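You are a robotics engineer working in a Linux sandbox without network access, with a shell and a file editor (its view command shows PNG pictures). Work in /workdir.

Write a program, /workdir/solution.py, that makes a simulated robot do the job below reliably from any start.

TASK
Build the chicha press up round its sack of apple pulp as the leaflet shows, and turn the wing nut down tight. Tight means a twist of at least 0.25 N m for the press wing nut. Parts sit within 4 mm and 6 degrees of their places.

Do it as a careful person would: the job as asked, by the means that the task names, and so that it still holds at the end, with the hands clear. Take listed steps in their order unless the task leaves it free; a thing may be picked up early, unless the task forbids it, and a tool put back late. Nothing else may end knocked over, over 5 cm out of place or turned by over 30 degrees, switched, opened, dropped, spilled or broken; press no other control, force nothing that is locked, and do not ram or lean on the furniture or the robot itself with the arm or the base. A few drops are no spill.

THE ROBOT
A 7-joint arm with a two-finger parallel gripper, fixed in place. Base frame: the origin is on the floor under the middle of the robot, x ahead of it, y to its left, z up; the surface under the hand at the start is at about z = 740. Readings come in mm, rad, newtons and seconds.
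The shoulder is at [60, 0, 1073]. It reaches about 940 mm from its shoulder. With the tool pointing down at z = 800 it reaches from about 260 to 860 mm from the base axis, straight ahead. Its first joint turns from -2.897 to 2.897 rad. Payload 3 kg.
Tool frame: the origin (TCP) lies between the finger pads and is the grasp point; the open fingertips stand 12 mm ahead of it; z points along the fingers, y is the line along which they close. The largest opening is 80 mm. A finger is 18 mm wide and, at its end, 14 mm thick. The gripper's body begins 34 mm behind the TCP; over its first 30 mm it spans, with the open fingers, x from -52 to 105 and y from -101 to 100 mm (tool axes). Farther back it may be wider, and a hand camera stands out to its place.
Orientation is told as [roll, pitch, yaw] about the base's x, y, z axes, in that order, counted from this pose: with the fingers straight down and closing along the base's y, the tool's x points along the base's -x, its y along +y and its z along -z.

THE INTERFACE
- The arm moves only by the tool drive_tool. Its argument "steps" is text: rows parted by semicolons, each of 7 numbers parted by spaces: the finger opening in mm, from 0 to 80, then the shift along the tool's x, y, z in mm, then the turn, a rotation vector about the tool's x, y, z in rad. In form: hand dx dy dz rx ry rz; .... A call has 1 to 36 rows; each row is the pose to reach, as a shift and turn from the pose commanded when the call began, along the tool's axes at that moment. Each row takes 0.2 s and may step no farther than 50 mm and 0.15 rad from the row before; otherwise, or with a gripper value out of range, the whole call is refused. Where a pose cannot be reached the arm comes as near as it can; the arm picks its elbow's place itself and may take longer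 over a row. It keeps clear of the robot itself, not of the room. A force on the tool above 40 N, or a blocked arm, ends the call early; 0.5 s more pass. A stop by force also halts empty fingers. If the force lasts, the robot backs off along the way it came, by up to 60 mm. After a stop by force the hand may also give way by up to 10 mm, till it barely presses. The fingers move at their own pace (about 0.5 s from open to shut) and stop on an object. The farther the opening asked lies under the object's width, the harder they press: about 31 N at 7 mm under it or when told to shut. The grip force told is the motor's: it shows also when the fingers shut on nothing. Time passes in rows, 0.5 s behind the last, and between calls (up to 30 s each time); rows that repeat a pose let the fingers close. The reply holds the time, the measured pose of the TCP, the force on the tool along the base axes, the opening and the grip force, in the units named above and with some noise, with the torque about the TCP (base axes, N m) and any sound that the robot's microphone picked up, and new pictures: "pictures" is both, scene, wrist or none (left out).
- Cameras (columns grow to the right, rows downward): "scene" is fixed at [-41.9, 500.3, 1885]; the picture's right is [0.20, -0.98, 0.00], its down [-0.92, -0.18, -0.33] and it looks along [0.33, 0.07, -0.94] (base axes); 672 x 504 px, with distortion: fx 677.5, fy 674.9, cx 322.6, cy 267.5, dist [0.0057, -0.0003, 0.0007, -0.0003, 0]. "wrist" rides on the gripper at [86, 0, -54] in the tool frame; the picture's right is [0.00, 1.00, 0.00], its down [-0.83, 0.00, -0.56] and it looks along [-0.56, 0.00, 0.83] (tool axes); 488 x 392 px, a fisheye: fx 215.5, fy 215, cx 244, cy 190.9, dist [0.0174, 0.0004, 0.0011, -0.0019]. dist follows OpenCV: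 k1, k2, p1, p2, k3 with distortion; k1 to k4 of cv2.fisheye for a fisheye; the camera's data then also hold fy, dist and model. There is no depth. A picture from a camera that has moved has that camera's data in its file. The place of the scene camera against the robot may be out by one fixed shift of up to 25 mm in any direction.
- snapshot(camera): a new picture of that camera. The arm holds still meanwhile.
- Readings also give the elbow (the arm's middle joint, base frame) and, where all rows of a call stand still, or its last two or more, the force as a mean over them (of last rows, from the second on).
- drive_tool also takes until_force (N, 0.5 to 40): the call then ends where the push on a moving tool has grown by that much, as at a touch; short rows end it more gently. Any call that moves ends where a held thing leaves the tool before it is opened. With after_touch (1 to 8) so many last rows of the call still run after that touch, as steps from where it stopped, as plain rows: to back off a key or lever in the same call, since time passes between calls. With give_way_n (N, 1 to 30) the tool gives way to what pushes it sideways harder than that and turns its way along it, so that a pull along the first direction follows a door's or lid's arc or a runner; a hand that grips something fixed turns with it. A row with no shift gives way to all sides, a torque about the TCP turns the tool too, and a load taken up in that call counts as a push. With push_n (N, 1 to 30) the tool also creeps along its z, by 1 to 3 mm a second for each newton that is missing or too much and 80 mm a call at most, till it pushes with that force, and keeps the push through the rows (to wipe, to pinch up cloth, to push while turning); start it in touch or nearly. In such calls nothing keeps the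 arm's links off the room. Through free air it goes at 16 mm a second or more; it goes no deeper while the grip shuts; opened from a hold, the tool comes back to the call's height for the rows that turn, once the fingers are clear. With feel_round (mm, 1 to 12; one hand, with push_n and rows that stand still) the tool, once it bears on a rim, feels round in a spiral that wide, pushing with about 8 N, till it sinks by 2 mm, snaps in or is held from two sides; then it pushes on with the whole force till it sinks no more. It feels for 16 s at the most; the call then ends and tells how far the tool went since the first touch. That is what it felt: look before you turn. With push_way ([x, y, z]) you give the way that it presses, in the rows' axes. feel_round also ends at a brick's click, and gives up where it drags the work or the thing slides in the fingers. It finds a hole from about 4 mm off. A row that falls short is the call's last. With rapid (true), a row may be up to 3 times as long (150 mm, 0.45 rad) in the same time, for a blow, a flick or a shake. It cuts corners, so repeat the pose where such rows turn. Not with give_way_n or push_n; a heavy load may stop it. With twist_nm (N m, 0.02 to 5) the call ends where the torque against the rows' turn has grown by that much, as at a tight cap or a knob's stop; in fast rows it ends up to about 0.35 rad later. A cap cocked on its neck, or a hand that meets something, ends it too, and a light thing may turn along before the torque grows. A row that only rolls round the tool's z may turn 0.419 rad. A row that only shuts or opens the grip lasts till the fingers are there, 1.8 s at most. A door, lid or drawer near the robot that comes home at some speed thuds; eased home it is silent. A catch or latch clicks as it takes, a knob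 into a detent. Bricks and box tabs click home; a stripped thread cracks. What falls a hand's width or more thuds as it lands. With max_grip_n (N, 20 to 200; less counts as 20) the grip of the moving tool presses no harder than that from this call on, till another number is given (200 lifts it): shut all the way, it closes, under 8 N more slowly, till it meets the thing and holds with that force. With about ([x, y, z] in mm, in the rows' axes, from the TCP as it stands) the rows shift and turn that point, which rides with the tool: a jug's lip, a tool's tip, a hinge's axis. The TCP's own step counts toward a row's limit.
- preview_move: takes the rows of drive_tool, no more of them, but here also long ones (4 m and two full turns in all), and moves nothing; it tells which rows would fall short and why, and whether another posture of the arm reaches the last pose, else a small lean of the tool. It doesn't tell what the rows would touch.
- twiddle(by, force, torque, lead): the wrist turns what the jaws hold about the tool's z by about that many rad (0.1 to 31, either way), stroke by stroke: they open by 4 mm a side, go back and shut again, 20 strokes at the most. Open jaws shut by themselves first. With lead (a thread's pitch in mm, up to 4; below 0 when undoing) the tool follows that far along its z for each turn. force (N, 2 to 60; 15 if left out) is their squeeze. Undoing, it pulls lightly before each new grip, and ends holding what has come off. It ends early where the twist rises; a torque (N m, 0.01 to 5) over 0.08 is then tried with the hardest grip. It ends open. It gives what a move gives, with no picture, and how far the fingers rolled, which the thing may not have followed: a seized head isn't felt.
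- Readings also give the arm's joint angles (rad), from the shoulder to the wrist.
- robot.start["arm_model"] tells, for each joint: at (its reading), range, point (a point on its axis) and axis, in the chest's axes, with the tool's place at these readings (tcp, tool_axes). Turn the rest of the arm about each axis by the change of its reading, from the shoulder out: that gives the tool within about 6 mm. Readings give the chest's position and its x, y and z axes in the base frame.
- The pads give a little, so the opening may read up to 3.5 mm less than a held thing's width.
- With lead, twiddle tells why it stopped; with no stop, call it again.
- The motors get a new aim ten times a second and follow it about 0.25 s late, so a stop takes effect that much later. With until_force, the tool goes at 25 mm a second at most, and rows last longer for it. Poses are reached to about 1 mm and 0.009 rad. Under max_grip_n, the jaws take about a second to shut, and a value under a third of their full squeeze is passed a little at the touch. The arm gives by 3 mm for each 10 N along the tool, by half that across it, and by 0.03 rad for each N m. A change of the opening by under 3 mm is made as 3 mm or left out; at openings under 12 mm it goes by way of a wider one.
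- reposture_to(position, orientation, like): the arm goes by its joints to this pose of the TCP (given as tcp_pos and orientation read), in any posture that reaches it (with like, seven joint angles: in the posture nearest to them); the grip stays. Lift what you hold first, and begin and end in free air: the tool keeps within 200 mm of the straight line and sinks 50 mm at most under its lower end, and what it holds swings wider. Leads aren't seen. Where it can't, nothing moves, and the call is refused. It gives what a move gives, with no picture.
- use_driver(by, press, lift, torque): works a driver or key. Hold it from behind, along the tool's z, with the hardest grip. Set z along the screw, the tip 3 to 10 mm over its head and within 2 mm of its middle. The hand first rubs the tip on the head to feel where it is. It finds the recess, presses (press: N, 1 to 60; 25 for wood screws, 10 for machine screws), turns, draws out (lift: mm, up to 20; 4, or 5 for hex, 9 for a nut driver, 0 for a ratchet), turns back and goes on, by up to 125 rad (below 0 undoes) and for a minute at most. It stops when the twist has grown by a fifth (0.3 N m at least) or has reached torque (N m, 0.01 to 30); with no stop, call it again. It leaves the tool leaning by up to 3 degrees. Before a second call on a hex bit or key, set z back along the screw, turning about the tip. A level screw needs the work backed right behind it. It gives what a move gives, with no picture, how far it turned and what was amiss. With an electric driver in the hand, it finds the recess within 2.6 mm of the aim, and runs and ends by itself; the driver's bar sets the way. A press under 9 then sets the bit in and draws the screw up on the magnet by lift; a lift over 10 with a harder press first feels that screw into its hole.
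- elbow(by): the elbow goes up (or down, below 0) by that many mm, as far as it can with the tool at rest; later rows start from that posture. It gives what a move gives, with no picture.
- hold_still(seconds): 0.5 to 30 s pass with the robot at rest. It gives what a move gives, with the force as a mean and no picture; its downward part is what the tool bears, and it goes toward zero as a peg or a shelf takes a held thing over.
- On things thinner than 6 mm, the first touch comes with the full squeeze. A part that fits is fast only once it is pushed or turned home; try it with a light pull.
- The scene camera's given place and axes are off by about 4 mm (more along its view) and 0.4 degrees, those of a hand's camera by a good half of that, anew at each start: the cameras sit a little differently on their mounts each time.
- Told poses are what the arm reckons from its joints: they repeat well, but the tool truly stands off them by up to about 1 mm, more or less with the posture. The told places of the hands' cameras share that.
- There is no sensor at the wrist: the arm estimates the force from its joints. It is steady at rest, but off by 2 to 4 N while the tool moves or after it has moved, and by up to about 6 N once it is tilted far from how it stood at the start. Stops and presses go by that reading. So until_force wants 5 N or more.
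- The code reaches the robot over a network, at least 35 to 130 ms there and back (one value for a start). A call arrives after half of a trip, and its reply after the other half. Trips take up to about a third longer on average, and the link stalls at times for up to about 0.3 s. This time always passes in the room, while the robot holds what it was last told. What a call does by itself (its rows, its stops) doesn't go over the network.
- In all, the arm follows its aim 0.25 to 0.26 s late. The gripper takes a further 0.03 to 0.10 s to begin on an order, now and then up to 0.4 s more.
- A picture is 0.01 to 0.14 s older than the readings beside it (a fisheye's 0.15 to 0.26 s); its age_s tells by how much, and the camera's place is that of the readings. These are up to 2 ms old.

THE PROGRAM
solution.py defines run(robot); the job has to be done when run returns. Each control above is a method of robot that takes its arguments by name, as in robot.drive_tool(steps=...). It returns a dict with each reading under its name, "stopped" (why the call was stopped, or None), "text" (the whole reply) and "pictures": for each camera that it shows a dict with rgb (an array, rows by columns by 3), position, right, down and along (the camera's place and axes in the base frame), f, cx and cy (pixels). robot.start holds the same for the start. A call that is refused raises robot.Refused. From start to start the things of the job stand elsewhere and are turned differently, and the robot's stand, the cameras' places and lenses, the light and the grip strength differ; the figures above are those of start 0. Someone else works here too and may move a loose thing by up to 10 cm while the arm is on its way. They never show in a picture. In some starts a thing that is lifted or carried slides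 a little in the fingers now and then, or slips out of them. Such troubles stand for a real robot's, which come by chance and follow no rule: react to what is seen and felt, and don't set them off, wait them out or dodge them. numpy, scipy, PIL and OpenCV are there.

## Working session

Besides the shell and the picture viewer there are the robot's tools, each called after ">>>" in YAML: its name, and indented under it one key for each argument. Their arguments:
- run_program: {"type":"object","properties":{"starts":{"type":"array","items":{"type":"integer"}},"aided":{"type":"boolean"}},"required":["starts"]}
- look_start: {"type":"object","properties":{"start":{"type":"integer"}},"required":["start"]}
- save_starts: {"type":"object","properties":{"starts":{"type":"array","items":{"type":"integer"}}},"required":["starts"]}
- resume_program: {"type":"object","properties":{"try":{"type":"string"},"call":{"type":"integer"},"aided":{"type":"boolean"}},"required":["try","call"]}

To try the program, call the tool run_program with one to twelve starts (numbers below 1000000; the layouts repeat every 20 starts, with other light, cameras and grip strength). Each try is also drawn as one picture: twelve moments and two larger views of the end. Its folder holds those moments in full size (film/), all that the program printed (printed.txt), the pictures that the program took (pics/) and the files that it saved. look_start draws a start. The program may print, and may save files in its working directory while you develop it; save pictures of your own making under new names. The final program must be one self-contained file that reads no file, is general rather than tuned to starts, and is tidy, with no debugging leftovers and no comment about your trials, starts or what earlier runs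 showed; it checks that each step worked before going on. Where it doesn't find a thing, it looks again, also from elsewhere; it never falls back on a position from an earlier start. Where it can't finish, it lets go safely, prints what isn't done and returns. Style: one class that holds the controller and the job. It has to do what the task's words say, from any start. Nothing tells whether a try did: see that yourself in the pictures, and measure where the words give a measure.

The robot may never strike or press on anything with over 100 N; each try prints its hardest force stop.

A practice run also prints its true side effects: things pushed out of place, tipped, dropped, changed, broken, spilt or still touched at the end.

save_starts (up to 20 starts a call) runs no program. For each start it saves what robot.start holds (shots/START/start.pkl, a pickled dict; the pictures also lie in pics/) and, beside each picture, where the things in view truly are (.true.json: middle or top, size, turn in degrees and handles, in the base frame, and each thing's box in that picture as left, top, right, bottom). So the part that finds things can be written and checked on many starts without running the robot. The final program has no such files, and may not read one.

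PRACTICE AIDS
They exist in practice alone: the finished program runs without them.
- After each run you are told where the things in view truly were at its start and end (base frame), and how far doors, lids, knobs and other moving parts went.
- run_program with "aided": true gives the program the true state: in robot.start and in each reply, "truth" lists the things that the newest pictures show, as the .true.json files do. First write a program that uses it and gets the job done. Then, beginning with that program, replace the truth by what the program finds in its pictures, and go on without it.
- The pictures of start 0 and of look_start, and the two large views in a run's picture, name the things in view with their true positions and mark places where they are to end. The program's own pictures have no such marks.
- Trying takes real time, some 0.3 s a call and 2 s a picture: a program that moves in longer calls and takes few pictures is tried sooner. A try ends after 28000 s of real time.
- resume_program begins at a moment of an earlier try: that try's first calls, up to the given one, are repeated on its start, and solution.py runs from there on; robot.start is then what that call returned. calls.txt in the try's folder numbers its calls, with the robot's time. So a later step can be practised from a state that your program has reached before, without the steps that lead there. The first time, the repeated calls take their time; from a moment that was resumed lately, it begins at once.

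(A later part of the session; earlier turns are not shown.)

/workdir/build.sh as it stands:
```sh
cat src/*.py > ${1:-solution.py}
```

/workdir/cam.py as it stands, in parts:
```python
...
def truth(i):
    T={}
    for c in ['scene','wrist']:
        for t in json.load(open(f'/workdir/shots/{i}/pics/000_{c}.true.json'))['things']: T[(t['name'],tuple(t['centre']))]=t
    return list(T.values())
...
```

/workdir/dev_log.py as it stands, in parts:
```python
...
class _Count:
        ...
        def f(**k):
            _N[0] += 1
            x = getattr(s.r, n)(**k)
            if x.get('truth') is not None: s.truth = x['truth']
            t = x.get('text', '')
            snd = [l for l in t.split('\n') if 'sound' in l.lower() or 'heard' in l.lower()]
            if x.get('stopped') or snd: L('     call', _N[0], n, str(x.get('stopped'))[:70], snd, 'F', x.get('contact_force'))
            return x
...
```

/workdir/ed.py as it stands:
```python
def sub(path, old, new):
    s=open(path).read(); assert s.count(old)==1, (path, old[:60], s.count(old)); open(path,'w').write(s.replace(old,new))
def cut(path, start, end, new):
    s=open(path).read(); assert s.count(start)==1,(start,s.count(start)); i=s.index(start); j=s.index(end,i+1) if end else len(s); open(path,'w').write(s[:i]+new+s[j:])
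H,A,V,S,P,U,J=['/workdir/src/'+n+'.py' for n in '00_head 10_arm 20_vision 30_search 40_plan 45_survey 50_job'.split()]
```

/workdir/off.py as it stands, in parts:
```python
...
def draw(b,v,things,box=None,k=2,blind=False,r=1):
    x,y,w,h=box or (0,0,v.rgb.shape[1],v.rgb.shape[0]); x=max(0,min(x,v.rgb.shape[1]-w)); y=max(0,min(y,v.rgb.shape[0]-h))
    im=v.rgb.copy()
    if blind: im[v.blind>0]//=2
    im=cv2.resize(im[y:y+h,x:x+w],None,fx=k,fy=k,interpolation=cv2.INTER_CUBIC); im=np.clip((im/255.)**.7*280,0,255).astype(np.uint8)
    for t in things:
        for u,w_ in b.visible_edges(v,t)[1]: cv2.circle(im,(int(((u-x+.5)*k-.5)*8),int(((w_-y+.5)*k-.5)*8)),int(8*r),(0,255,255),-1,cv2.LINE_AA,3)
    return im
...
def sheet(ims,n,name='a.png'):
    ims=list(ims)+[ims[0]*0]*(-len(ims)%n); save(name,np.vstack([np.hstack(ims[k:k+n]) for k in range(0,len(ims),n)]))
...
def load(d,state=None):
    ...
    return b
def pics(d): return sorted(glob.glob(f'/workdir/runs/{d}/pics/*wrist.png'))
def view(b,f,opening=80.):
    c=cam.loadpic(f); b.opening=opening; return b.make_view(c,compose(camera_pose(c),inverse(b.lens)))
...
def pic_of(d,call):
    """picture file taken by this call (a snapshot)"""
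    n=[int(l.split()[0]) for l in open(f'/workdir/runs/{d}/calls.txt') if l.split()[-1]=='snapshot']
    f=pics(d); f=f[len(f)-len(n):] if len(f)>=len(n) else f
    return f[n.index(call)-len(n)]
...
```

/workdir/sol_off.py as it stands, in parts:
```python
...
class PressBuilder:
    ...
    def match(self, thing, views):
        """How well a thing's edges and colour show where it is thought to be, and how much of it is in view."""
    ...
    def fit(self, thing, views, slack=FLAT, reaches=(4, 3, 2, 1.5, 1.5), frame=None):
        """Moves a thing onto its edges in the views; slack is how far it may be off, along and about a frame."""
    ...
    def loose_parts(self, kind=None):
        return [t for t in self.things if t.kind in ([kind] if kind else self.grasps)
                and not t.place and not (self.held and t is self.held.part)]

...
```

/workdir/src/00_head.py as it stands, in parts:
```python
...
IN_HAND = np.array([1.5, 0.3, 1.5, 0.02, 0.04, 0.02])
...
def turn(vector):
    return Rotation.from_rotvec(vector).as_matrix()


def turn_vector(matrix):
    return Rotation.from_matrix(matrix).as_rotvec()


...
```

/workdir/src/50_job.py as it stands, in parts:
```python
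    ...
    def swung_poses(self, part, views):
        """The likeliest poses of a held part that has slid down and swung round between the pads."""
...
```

```bash
cd /workdir && grep -h "   hold \[" runs/*/log.txt | python3 -c "
import sys,re,numpy as np
n=0
for l in sys.stdin:
    m=re.findall(r'\[([^\[\]]*)\]',l)
    a=np.array(m[0].split(),float); r=np.array(m[1].split(),float); n+=1
    if np.linalg.norm(a)>3 or np.linalg.norm(r)>5: print(l[:170].rstrip())
print(n)"; ls runs/027_start88/
```

```text
   hold [-3.2 -0.1 -1.3] [ 2.  -0.9 -1.3] rate 0.85 call 309  true [(' hoop', array([-1. , -0.5, -0.1]), 26.0, 0)]
   hold [-3.2 -0.1 -1.3] [ 1.9 -0.8 -1.4] rate 0.86 call 240  true [(' hoop', array([-1.6, -0.3,  0.2]), 26.0, 0)]
   hold [0.  0.2 3.6] [ 0.1 -0.1  0.1] rate 0.71 call 517  true [('stave', array([-0. ,  0.2, -0.9]), -90.0, 0)]
   hold [-2.6  0.  -1.8] [-2.1 -1.   1.1] rate 0.87 call 245  true [(' hoop', array([ 0.1,  1.3, -0.9]), -84.0, 0)]
   hold [-3.2 -0.1 -0.9] [ 1.8 -1.1 -1.2] rate 0.76 call 310  true [(' hoop', array([ 0.9, -0.4,  0.6]), 82.0, 0)]
   hold [-1.1  0.3  0. ] [ 1.  16.1 -1.9] rate 0.48 call 341  true [('plate', array([-1.4,  2.7, -1.8]), -173.0, 26)]
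   hold [-1.5  0.3  1.9] [0.9 8.9 0.5] rate 0.76 call 344  true [('plate', array([ 0.3, -0.9, -2.2]), -37.0, 9)]
   hold [-1.7  0.  -3.1] [-0.   2.  -0.2] rate 0.74 call 93  true [('stave', array([ 0. ,  1.6, -4.5]), 19.0, 1)]
   hold [-0.5 -0.1  3.5] [0.1 0.2 0.6] rate 0.53 call 111  true [('stave', array([-0.1,  0. , -0.1]), -18.0, 1)]
   hold [ 1.1 -0.1  3.7] [ 0.3 -0.3 -0. ] rate 0.70 call 199  true [('stave', array([-0.8,  0.8, -0.6]), -90.0, 1)]
   hold [-3.3 -0.2 -1.3] [-0.2  0.7  0.3] rate 0.72 call 303  true [('stave', array([ 1.1,  0.1, -1.4]), 53.0, 90)]
   hold [ 1.4 -0.   4.9] [ 0.1 -1.5  0.1] rate 0.55 call 321  true [('stave', array([-0.1,  1.1, -0.7]), 18.0, 178)]
   hold [-3.5 -0.2 -1.4] [ 2.  -0.4 -1.5] rate 0.90 call 339  true [(' hoop', array([ 1.7,  0. , -0. ]), 89.0, 1)]
   hold [ 5.5 -0.1  1.1] [ 0.5  5.8 -0.4] rate 0.76 call 213  true [('stave', array([ 3.3, -2.5, -0.5]), -121.0, 86)]
   hold [-3.5 -0.2 -1.6] [ 2.3 -0.4 -1.4] rate 0.88 call 288  true [(' hoop', array([ 0.8, -0.9,  0.7]), -32.0, 1)]
   hold [ 1.4  0.4 -5.6] [-0.7  3.2 -1.6] rate 0.52 call 382  true [('asher', array([  0.9,   0.1, -10.6]), -34.0, 59)]
   hold [-0.6 -0.  -6. ] [ 0.2 19.4 -0.3] rate 0.60 call 384  true [('asher', array([ -3.7,   4.4, -16.4]), 57.0, 40)]
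   hold [-1.4 -0.4 16.6] [ 1.6 24.8  1.8] rate 0.75 call 389  true [('asher', array([ 0.1,  0.5, -1.3]), 60.0, 25)]
   hold [ 2.4 -0.1  4.5] [-0.  -1.9  0. ] rate 0.76 call 173  true [('stave', array([ 0.8,  0. , -1.6]), 91.0, 1)]
   hold [-4.  0. -1.] [-2.3 -0.6  1.4] rate 0.90 call 300  true [(' hoop', array([0. , 1.2, 0.3]), 19.0, 0)]
   hold [-1.2  0.2  2.2] [-0.3 -7.4 -0.6] rate 0.79 call 313  true [('stave', array([-0.1, -2.1, -3.6]), 11.0, 104)]
   hold [2.4 0.3 4.7] [ -2.6 -63.3   0.1] rate 0.39 call 315  true []
   hold [-3.3 -0.   0.1] [-0.   2.   0.4] rate 0.90 call 413  true [('stave', array([0.4, 2. , 0.9]), -19.0, 90)]
   hold [ 0.2  0.1 -0.5] [0.4 6.4 0. ] rate 0.80 call 482  true [('stave', array([-0.6, -0.3, -1.8]), 54.0, 172), ('stave', array([ 10.4,  -3.3, -11.8]), -127.0, 168)]
   hold [-0.2  0.   0.2] [-0.1  5.4  0.1] rate 0.82 call 487  true [('stave', array([-0.5, -0.3, -1.4]), 54.0, 172), ('stave', array([ 11.5,  -4.3, -11.4]), -130.0, 170)]
   hold [-0.4  0.  -0.3] [-0.   8.1  0.3] rate 0.89 call 492  true [('stave', array([ 0.6, -0.5, -1.6]), 54.0, 170), ('stave', array([ 11.6,  -3.5, -10.6]), -129.0, 169)]
   hold [-0.1 -0.   0.7] [ 0.1  5.9 -0.1] rate 0.80 call 497  true [('stave', array([-0.2, -0.4, -1.8]), 54.0, 172), ('stave', array([  7.8,  -6.4, -11.8]), -126.0, 172)]
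   hold [-0.  -0.   0.6] [-0.2  5.1  0.1] rate 0.86 call 501  true [('stave', array([ 0. , -0.9, -0.7]), 54.0, 172), ('stave', array([  8. ,  -6.9, -10.7]), -126.0, 172)]
   hold [-1.  -0.2 -0.7] [ 1.1  8.2 -0.1] rate 0.76 call 122  true [('plate', array([-0.9, -1.7, -2. ]), -15.0, 117)]
   hold [-3.2 -0.3 -1.6] [ 2.  -1.1 -1.4] rate 0.83 call 146  true [(' hoop', array([2.6, 0.5, 0.6]), 30.0, 1)]
   hold [-0.2 -0.2  0.8] [-0.1 11.3 -0.1] rate 0.83 call 316  true [('plate', array([ 0.8,  1.8, -0.3]), -116.0, 116)]
   hold [ 4.   0.5 -1.9] [0.2 3.2 1.6] rate 0.55 call 125  true []
   hold [-1.5  0.2 -2.8] [ 0.3  0.6 -0.5] rate 0.81 call 208  true [('stave', array([-0.9,  0.2, -2.3]), 94.0, 1)]
   hold [1.3 0.2 3. ] [-0.4 -0.4 -0.2] rate 0.77 call 210  true [('stave', array([ 1.2, -0.1, -3.6]), 109.0, 0)]
   hold [ 2.2  0.9 -4.8] [-0.7  0.7 -0. ] rate 0.67 call 225  true [('plate', array([ 0.7, -0.5, -5.4]), 37.0, 0)]
   hold [-0.7  0.3 -1.2] [1.8 5.6 0.4] rate 0.82 call 409  true [(' hoop', array([ 0.4,  1. , -5.1]), 31.0, 171)]
   hold [ 1.4  0.7 -5.1] [ 2.  -0.5  1.8] rate 0.68 call 438  true [('plate', array([ 0.9,  5.5, -3.6]), 77.0, 1)]
   hold [ 1.9  0.1 -4.4] [ 0.8 -1.   1.9] rate 0.74 call 460  true [('block', array([ 2.6,  3.9, -3.7]), 140.0, 1)]
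   hold [-1.4  0.1 -0.8] [ 0.1 22.9 -0.1] rate 0.60 call 484  true [('block', array([ 2.8, -0.2, -3.2]), 4.0, 90)]
   hold [ 1.2  1.2 -6.8] [-0.2 -5.3 -0.8] rate 0.79 call 486  true [(' hoop', array([  6.5,   1.2, -19.9]), -128.0, 180), ('block', array([ 3.5,  0.2, -4.9]), -175.0, 89)
   hold [ 2.5 -0.1  4. ] [ 0.1 -1.7  0.1] rate 0.79 call 268  true [('stave', array([-0.5, -0.6, -0.9]), -90.0, 1)]
   hold [-2.4 -0.  -2.4] [ 0.4 -0.6 -0.3] rate 0.52 call 316  true []
   hold [-3.7  0.1  1. ] [-0.1 44.6  0.7] rate 0.66 call 318  true [('stave', array([1.2, 0.5, 6.5]), 54.0, 136)]
   hold [-8.3 -0.   6.3] [ 0.1  5.8 -0. ] rate 0.53 call 467  true [('stave', array([ 2.5,  5. , 12.4]), 54.0, 180)]
   hold [1.5 0.  2.9] [-0.1 -1.3  0. ] rate 0.78 call 158  true [('stave', array([-1.4, -0.4,  2.4]), 98.0, 1)]
   hold [1.7 0.  2.7] [-0.1 -1.4 -0. ] rate 0.79 call 177  true [('stave', array([-0.4, -1.4,  1.2]), 135.0, 1)]
   hold [-2.9 -0.2 -1.5] [ 1.9 -1.  -1.3] rate 0.86 call 261  true [(' hoop', array([-0.6, -2.5,  0.1]), 20.0, 0)]
   hold [-2.5  0.1 -2. ] [-2.1 -0.7  1.1] rate 0.87 call 284  true [(' hoop', array([-2.6, -0.3, -0.6]), 16.0, 1)]
   hold [0.1 0.1 4.2] [ 0.  -3.  -0.1] rate 0.65 call 305  true [('plate', array([ 0.1,  0.6, -1. ]), 135.0, 5)]
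   hold [-2.6 -0.3 -1.5] [ 2.  -0.7 -1.2] rate 0.92 call 237  true [(' hoop', array([-1.2,  1.1,  1. ]), -117.0, 1)]
   hold [-2.7  0.3 -2.1] [-2.2 -0.7  1.2] rate 0.89 call 285  true [(' hoop', array([ 1.9,  0.1, -0.2]), 18.0, 1)]
   hold [-1.3  1.1 -3.2] [-2.  -0.4  1.4] rate 0.83 call 375  true [(' hoop', array([ 1. , -1.7, -2.6]), -171.0, 0)]
   hold [0.2 0.2 3.1] [ 0.3 -1.9 -0.3] rate 0.69 call 426  true [('plate', array([ 0.8, -1.4, -2.9]), -90.0, 3)]
   hold [ 1.6  0.7 -2.9] [-0.  -1.7  1.1] rate 0.54 call 522  true []
   hold [-2.5  0.3 -1.8] [ 2.  -0.8 -1. ] rate 0.84 call 228  true [(' hoop', array([-0.3,  0.4, -0.6]), 7.0, 0)]
   hold [ 1.7  0.  -0.5] [ -0.1 -16.8   0.1] rate 0.70 call 160  true [('stave', array([  3.3, -17.7,  -2. ]), 99.0, 1)]
   hold [-6.6  0.   5.7] [-0.1 14.5  0. ] rate 0.57 call 167  true [('stave', array([ 0.3, -2.2,  8.6]), 99.0, 16)]
   hold [-2.7  0.2 -1.9] [-2.1 -0.6  1.3] rate 0.91 call 395  true [(' hoop', array([-1.7, -0.5, -0.5]), 34.0, 0)]
   hold [-3.3  0.   1.9] [-0.  34.9 -0. ] rate 0.74 call 523  true [('asher', array([ 0.7,  0.3, -2.6]), -123.0, 36)]
   hold [-0.9  0.   1.7] [ 0.1 15.1  0. ] rate 0.69 call 525  true [('asher', array([-1.8,  2.2, -1.9]), -45.0, 16)]
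   hold [-2.8  0.4 -2.3] [-2.5 -0.3  1.1] rate 0.82 call 252  true [(' hoop', array([-0.4, -1.3, -0.3]), -98.0, 0)]
   hold [-2.9 -0.1 -1.1] [-1.9 -0.8  1.1] rate 0.90 call 255  true [(' hoop', array([ 1.6, -1.7, -0.5]), -107.0, 0)]
   hold [ 0.7 -0.1  3.5] [-0.2 -0.1 -0.1] rate 0.72 call 219  true [('stave', array([-0. , -0.6, -1.2]), -9.0, 1)]
   hold [-7.9 -0.   5.8] [ 0.1 -0.2 -0. ] rate 0.54 call 276  true [('stave', array([ 0.3, -1.3, 11.8]), -117.0, 0)]
   hold [-2.8 -0.2 -1.4] [ 2.  -1.  -1.2] rate 0.89 call 320  true [(' hoop', array([-1. , -1.1, -0.2]), 49.0, 0)]
   hold [ 0.7 -0.1  7.2] [ 0.1 -1.7 -0. ] rate 0.74 call 142  true [('stave', array([ 0.5, -0.2, -0.5]), -54.0, 1)]
   hold [1.4 0.  3.7] [ 0.7 -1.   0.1] rate 0.78 call 301  true [('stave', array([-0.4, -0. , -1.3]), -18.0, 1)]
   hold [1.9 0.  2.8] [ 0.2  0.3 -0.3] rate 0.69 call 319  true [('stave', array([-1.1, -1.3, -0.2]), -162.0, 180)]
   hold [-3.   0.2 -2.3] [-2.3 -0.1  1.3] rate 0.81 call 340  true [(' hoop', array([-0.3, -1.7, -0.7]), 38.0, 1)]
   hold [ 1.4 -0.   3. ] [-0.2 -1.1  0.1] rate 0.77 call 176  true [('stave', array([-0.7, -0.8,  1.9]), -90.0, 1)]
   hold [-2.8  0.1 -1.7] [-2.  -0.6  1.2] rate 0.88 call 281  true [(' hoop', array([-1.5, -1. , -0.4]), -100.0, 0)]
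   hold [-3.1  0.  -1.3] [-2.  -0.9  1.2] rate 0.92 call 247  true [(' hoop', array([-0.2,  1.5, -0.2]), -7.0, 0)]
   hold [-2.9 -0.3 -1.8] [ 2.  -0.6 -1.4] rate 0.88 call 239  true [(' hoop', array([-1. ,  0.5,  0.4]), 133.0, 0)]
   hold [-3.1  0.  -1. ] [ 0.7  0.4 -0.7] rate 0.82 call 320  true [('block', array([ 0.3, -0.9, -1. ]), -160.0, 1)]
   hold [-3.2  0.  -1.5] [-1.7 -0.5  1.6] rate 0.88 call 258  true [(' hoop', array([1.1, 1.3, 0.5]), 110.0, 0)]
   hold [ 1.3 -0.1  3.1] [ 0.  -0.9 -0.1] rate 0.85 call 185  true [('stave', array([-0.7,  0.1, -1. ]), 54.0, 0)]
   hold [-3.  -0.1 -1.7] [ 2.1 -0.7 -1.2] rate 0.87 call 299  true [(' hoop', array([-0.7,  1.3, -0. ]), 8.0, 0)]
   hold [-3.  -0.2 -1.3] [ 1.8 -0.6 -1.5] rate 0.90 call 352  true [(' hoop', array([-0.8,  1.5,  0.6]), 83.0, 0)]
   hold [-0.6 -0.  -3.1] [-0.1  0.8 -0.2] rate 0.55 call 235  true [('stave', array([ 0.2, -0. , -1.7]), 64.0, 2)]
   hold [-2.9  0.  -1.7] [-2.  -0.9  1.3] rate 0.87 call 252  true [(' hoop', array([-2.3,  0.2, -0. ]), 37.0, 0)]
   hold [ 1.7 -0.   3. ] [ 0.1 -1.5 -0. ] rate 0.82 call 128  true [('stave', array([-0.7,  0.5, -1.1]), 90.0, 1)]
   hold [-5.9  0.   5.1] [-0.  22.2 -0.1] rate 0.55 call 264  true [('stave', array([18.9,  6.1,  4. ]), 18.0, 180)]
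   hold [ 2.1 -0.   9.5] [  0.5 -15.4  -0.3] rate 0.67 call 307  true [('stave', array([-2.9, -5.4,  5.5]), 12.0, 139)]
   hold [-1.  -0.  -3.4] [0.1 1.4 0.1] rate 0.75 call 311  true [('stave', array([1.3, 1.4, 5.3]), 161.0, 177)]
   hold [-0.9  0.  -4.9] [-0.   1.5  0.3] rate 0.78 call 316  true [('stave', array([-0.5, -0.5, -0.1]), -43.0, 178)]
   hold [-3.  -0.  -2.2] [ 2.  -0.2 -1.6] rate 0.80 call 367  true [(' hoop', array([-0.2,  1.4,  0.4]), -86.0, 1)]
1719
calls.txt
end_1029.pkl
exam_0123.pkl
exam_0217.pkl
exam_0314.pkl
exam_0411.pkl
exam_0766.pkl
exam_0859.pkl
exam_0943.pkl
exam_1028.pkl
film
film.png
log.txt
pics
printed.txt
rec_0112.pkl
rec_0582.pkl
rec_0669.pkl
solution.py
state_0060.pkl
state_0079.pkl
state_0100.pkl
state_0217.pkl
state_0314.pkl
state_0411.pkl
state_0484.pkl
state_0508.pkl
state_0530.pkl
state_0546.pkl
state_0561.pkl
state_0579.pkl
state_0667.pkl
truth.pkl
```

```bash
cd /workdir && export OMP_NUM_THREADS=1 OPENBLAS_NUM_THREADS=1 && cat > t52.py <<'E'
from off import *
d='027_start90'; b=load(d,'0252')
ims=[cv2.resize(view(b,pic_of(d,c),10.4).rgb,None,fx=1.4,fy=1.4) for c in (260,262,264)]
sheet(ims,2)
E
python3 t52.py; cat o1.txt | tail -1; grep -l "hold \[-7.9 -0.   5.8\]\|hold \[-8.3 -0.   6.3\]" runs/*/log.txt
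```

```text
   uck_2_25.pkl stave SHOVE([   2. -110.] tilt 12 33s) stave SHOVE([ 17. -58.] tilt 7 24s) stave PARK(2 w11 t0,0 z0 1s) stave PARK(9 w11 t29,59 z1 3s) s5(t7 w32 d13) 63s
runs/023_start70/log.txt
runs/025_start52/log.txt
```

View /workdir/v/a.png

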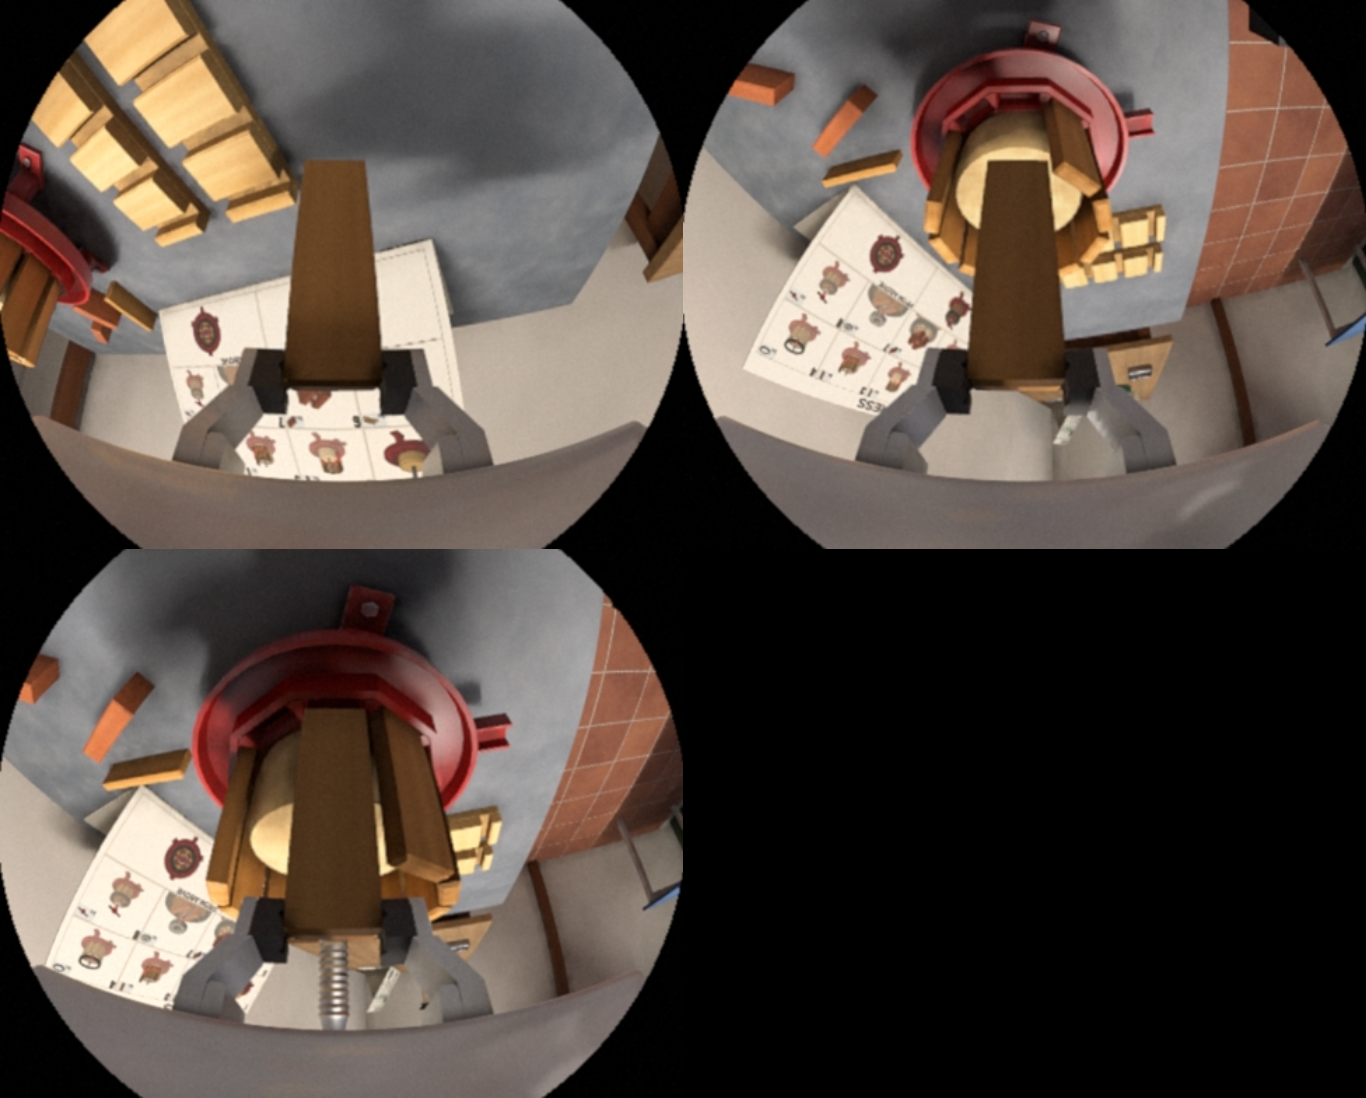

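```bash
cd /workdir && ls runs/027_start90/pics | wc -l; ls runs/027_start90/pics | head -4;  ls runs/027_start90/pics | tail -3; grep -c snapshot runs/027_start90/calls.txt; sed -n 255,270p runs/027_start90/calls.txt; ps aux | grep t51 | head -3
```

```text
396
000_scene.json
000_scene.png
000_wrist.json
000_wrist.png
914_wrist.png
958_wrist.json
958_wrist.png
196
255 523.7 s drive_tool
256 523.9 s snapshot
257 525.9 s drive_tool
258 527.1 s drive_tool
259 528.6 s drive_tool
260 528.7 s snapshot
261 534.4 s drive_tool
262 534.6 s snapshot
263 539.7 s drive_tool
264 539.9 s snapshot
265 541.6 s drive_tool
266 542.6 s drive_tool
267 545.3 s drive_tool
268 546.5 s drive_tool
269 548.0 s drive_tool
270 548.1 s snapshot
agent     9617  0.0  0.0   4320  2584 ?        S    01:27   0:00 grep t51
```

```bash
cd /workdir && export OMP_NUM_THREADS=1 OPENBLAS_NUM_THREADS=1 && ls runs/027_start90/pics | grep "^2[56].*png"; cat > t52.py <<'E'
from off import *
d='027_start90'; b=load(d,'0252')
ims=[cv2.resize(view(b,f'/workdir/runs/{d}/pics/{c}_wrist.png',10.4).rgb,None,fx=1.4,fy=1.4) for c in (260,262,264,270)]
sheet(ims,2)
E
python3 t52.py
```

```text
251_wrist.png
255_wrist.png
257_wrist.png
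262_wrist.png
265_wrist.png
267_wrist.pngTraceback (most recent call last):
  File "/workdir/t52.py", line 3, in <module>
    ims=[cv2.resize(view(b,f'/workdir/runs/{d}/pics/{c}_wrist.png',10.4).rgb,None,fx=1.4,fy=1.4) for c in (260,262,264,270)]
                    ~~~~^^^^^^^^^^^^^^^^^^^^^^^^^^^^^^^^^^^^^^^^^^^^^^^^
  File "/workdir/off.py", line 69, in view
    c=cam.loadpic(f); b.opening=opening; return b.make_view(c,compose(camera_pose(c),inverse(b.lens)))
  File "/workdir/cam.py", line 44, in loadpic
    c=json.load(open(path[:-4]+'.json')); c['rgb']=cv2.imread(path)[:,:,::-1].copy(); c['position']=np.array(c['position']); return c
                ~~~~^^^^^^^^^^^^^^^^^^^
FileNotFoundError: [Errno 2] No such file or directory: '/workdir/runs/027_start90/pics/260_wrist.json'
```

View /workdir/v/a.png

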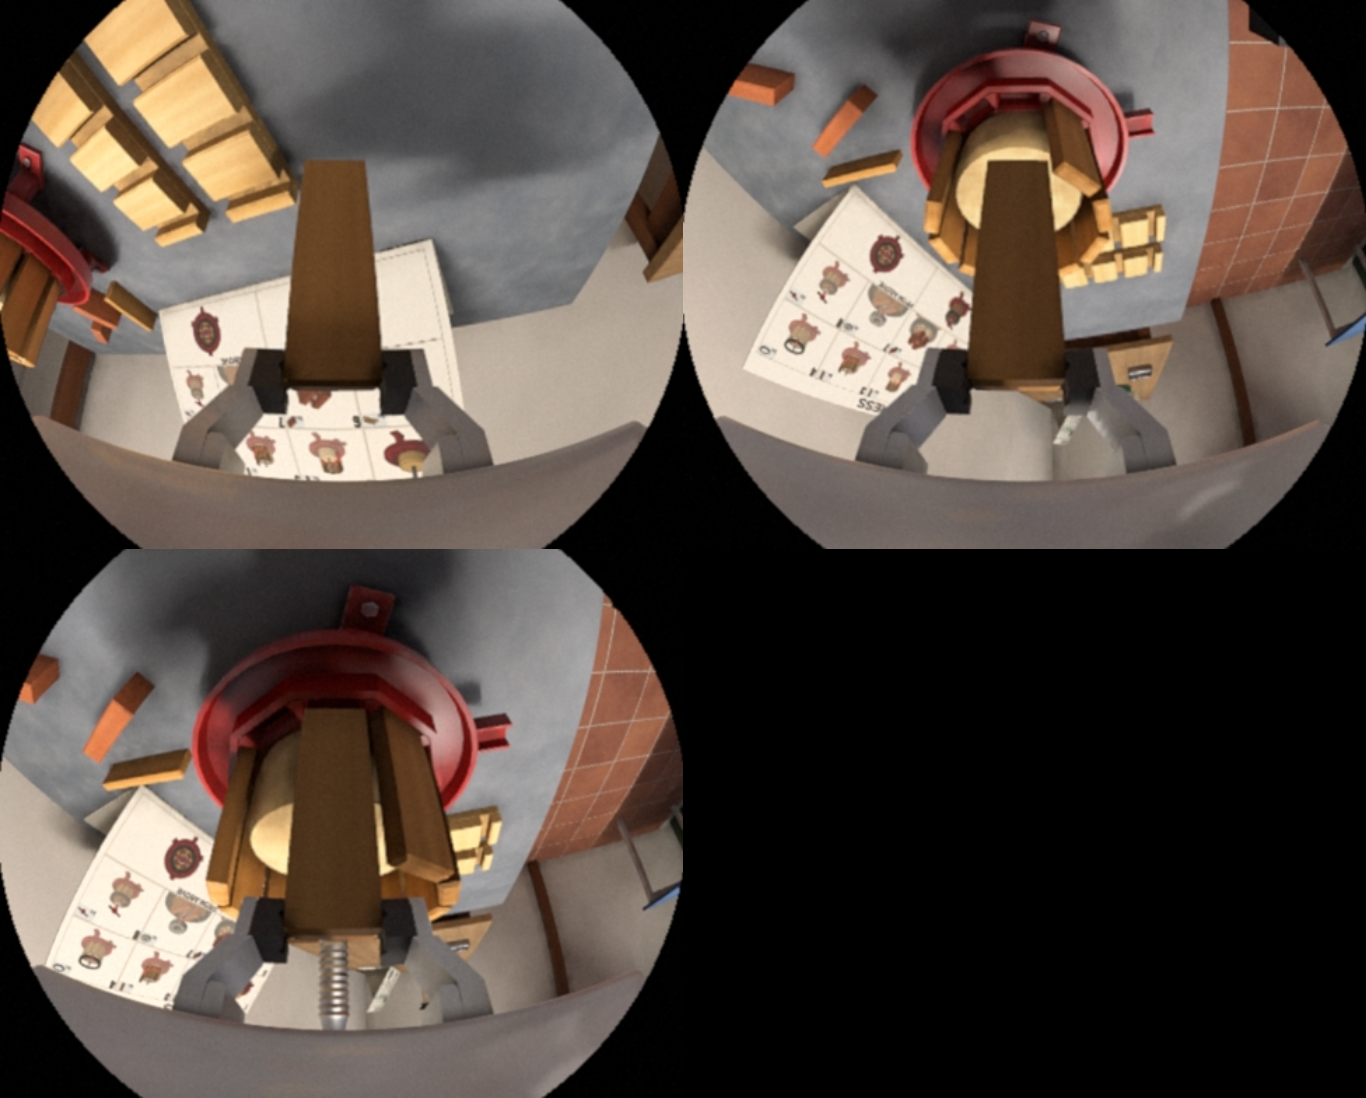

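```bash
cd /workdir && export OMP_NUM_THREADS=1 OPENBLAS_NUM_THREADS=1 && python3 - <<'E'
from ed import *
sub('off.py',"def pics(d): return sorted(glob.glob(f'/workdir/runs/{d}/pics/*wrist.png'))","def pics(d): return sorted(glob.glob(f'/workdir/runs/{d}/pics/*wrist.png'),key=lambda f:int(f.split('/')[-1].split('_')[0]))")
E
cat > t52.py <<'E'
from off import *
d='027_start90'; b=load(d,'0252')
ims=[cv2.resize(view(b,pic_of(d,c),10.4).rgb,None,fx=1.4,fy=1.4) for c in (260,262,264,270)]
sheet(ims,2)
E
python3 t52.py
```

```text
(no output)
```

View /workdir/v/a.png

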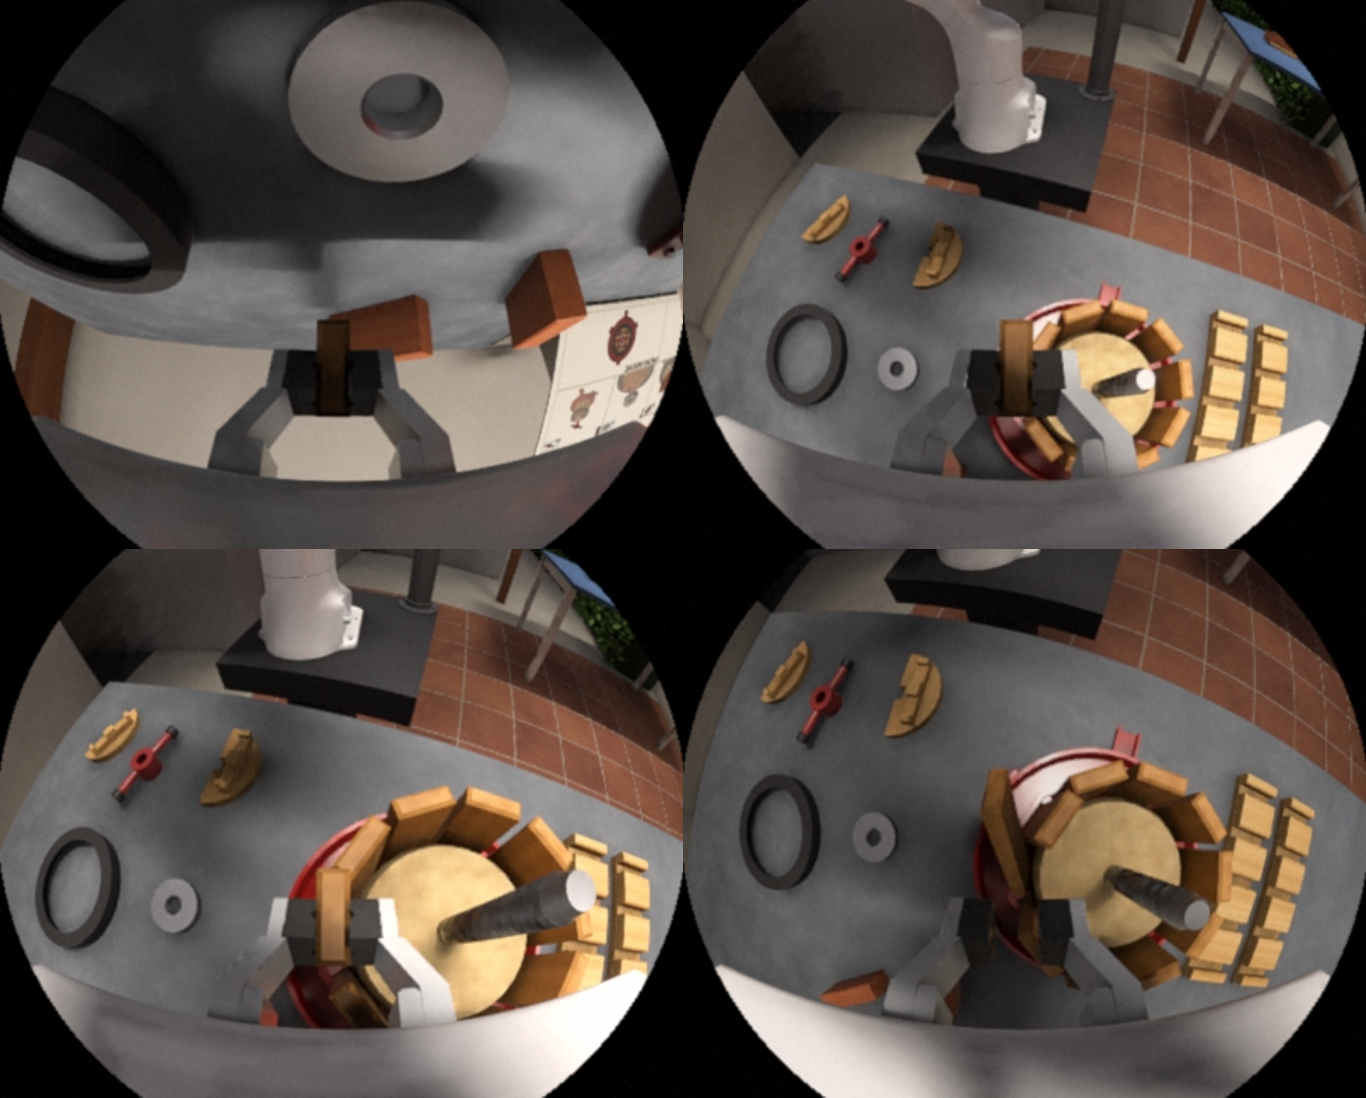

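```bash
cd /workdir && export OMP_NUM_THREADS=1 OPENBLAS_NUM_THREADS=1 && cat > t52.py <<'E'
from off import *
d='027_start90'; b=load(d,'0252'); T=pickle.load(open(f'runs/{d}/truth.pkl','rb'))
x=b.loose_parts('stave')[0]; ims=[]
for c in (262,264):
    v=view(b,pic_of(d,c),10.4); b.tool=v.tool
    t=[t for t in T[c][0] if 'stave' in t['name'] and t['tilt']>170][0]
    x.pose=turn(np.radians(t['yaw'])*Z),np.array(t['centre'],float)
    print(c,b.match(x,[v])); b.fit(x,[v],IN_HAND,(4,3,2,1.5),v.tool); print(b.match(x,[v])); ims.append(draw(b,v,[x],(180,180,120,140),5)); p0=x.pose
    for p in b.swung_poses(x,[v]):
        x.pose=p; b.fit(x,[v],IN_HAND,(4,3,2,1.5),v.tool); print('  ',np.degrees(turn_vector(p0[0].T@x.pose[0])).round(),b.match(x,[v]))
    ims.append(draw(b,v,[x],(180,180,120,140),5))
sheet(ims,2)
E
python3 t52.py; cat o1.txt | tail -1
```

```text
262 namespace(edges=np.float64(0.026361657585106096), colour=np.float64(0.9999997475628756), amount=np.float64(6.0))
namespace(edges=np.float64(0.14807596319683203), colour=np.float64(0.9999997476592684), amount=np.float64(6.0))
   [-0. -4.  0.] namespace(edges=np.float64(0.5870283490650258), colour=np.float64(0.9337287808711031), amount=np.float64(6.553865577351968))
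   [-0. -3.  0.] namespace(edges=np.float64(0.5891367240766057), colour=np.float64(0.9399353440186528), amount=np.float64(6.547230138315283))
   [-0.  0.  0.] namespace(edges=np.float64(0.5729124748021563), colour=np.float64(0.999999748077851), amount=np.float64(6.0))
   [ 0. 17. -0.] namespace(edges=np.float64(0.6111073294309769), colour=np.float64(0.9575009142907203), amount=np.float64(6.470347968780263))
264 namespace(edges=np.float64(0.1379832739223718), colour=np.float64(0.9999997475015409), amount=np.float64(6.0))
namespace(edges=np.float64(0.18404951477400905), colour=np.float64(0.9999997476284008), amount=np.float64(6.0))
   [-0. 24. -0.] namespace(edges=np.float64(0.46243895011673286), colour=np.float64(0.83805427015638), amount=np.float64(7.998289782936475))
   [ 0. -2. -0.] namespace(edges=np.float64(0.6033133178271702), colour=np.float64(0.9999997491898059), amount=np.float64(6.543690931992458))
   [-0. 27. -0.] namespace(edges=np.float64(0.4779793065845882), colour=np.float64(0.721879061633683), amount=np.float64(9.795192963813983))
   [  0. -15.  -0.] namespace(edges=np.float64(0.5708414127129307), colour=np.float64(0.7053646153748239), amount=np.float64(7.2400734356595855))
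   uck_2_25.pkl stave SHOVE([   2. -110.] tilt 12 33s) stave SHOVE([ 17. -58.] tilt 7 24s) stave PARK(2 w11 t0,0 z0 1s) stave PARK(9 w11 t29,59 z1 3s) s5(t7 w32 d13) 63s
```

```bash
cd /workdir && sed -n 128,141p runs/027_start60/log.txt | cut -c1-200; echo; grep -h "^PICK stave" runs/02[2-7]*/log.txt | sed 's/.*\]//' | awk '{k=($1=="park"||$1=="tip")?$1:"place"; for(i=1;i<=NF;i++){if($i=="tilt")t=$(i+1); if($i ~ /^w[0-9]/)w=$i}; print k,w,t}' | sort | uniq -c | sort -k2,2 -k1,1nr; kill 9463
```

```text
PICK stave [172.3 427.5 760.1]  cost 12.7 w32 open 45 tilt 30/60 drop 13 call 243 t 492.9 cpu 81
   (posture) [-0.7  0.1  0.7 -0.  -0.3  0.2  0.2] 245
   track [-1.2  1.  -3.1] [-0.3 -0.1  0. ] rate 0.87  true [('stave', array([ 0.8, -0.6,  0. ]), 44.0, 90), ('asher', array([ 16.8, -10.6, -11. ]), 127.0, 0)]
   track [ 0.1 -0.4  0.4] [ 1.4  1.8 -0.2] rate 0.90  true [('stave', array([ 0.7, -0.1, -0.4]), 44.0, 90), ('asher', array([ 16.7, -10.1, -11.4]), 127.0, 0)]
   hold [ 0.1 -0.1  0.9] [ 0.5  1.8 -0.8] rate 0.80 call 254  true [('stave', array([ 0.8, -0. , -1.3]), 45.0, 90)]
   held at 30.9 joints [ 0.9  0.5  0.6  2.2 -0.8  1.1 -0.3]
   hold [ 0.1 -0.   0.2] [-0.1  0.3 -0. ] rate 0.73 call 256  true [('stave', array([-1.1,  1.3, -0.1]), 26.0, 180)]
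   hold [-0.3 -0.   0.2] [ 0.1 -0.2  0.1] rate 0.84 call 258  true [('stave', array([-0.6,  1. , -0.4]), 27.0, 179)]
   open 37 at [358.1 429.8 916.2] F [-2.5, 1.3, 0.0] call 261
   put True call 263  true [('stave', array([ 0.1, -0.4, -0.5]), 26.0, 180)]
   seat fit stave True [ 0.1 -1.4  1. ] [-0.7 -0.2  0.1] edges 0.77 
   seated, calls 1  true [('stave', array([ 0.1, -0.4, -0.5]), 26.0, 180)]
RECOVER held False 37.1 at [358.7 429.5 966.1] call 264
 survey press 265

     10 park w32 30/60
      4 park w32 0/0
      3 park w11 0/0
      2 park w11 30/60
      2 park w11 43/0
      2 park w32 45/45
      2 park w32 6/0
      1 park w11 32/15
      1 park w32 32/60
      1 park w32 33/0
      1 park w32 37/30
      1 park w32 42/60
    205 place w32 8/8
     54 place w32 15/15
     22 place w32 22/22
     19 place w11 45/45
      6 place w32 30/30
      5 place w11 30/60
      5 place w32 45/45
      3 place w11 30/30
      3 place w32 30/60
      1 place w11 34/30
      1 place w32 31/60
      1 place w32 32/30
      1 place w32 34/45
      1 place w32 37/8
      1 place w32 8/22
```

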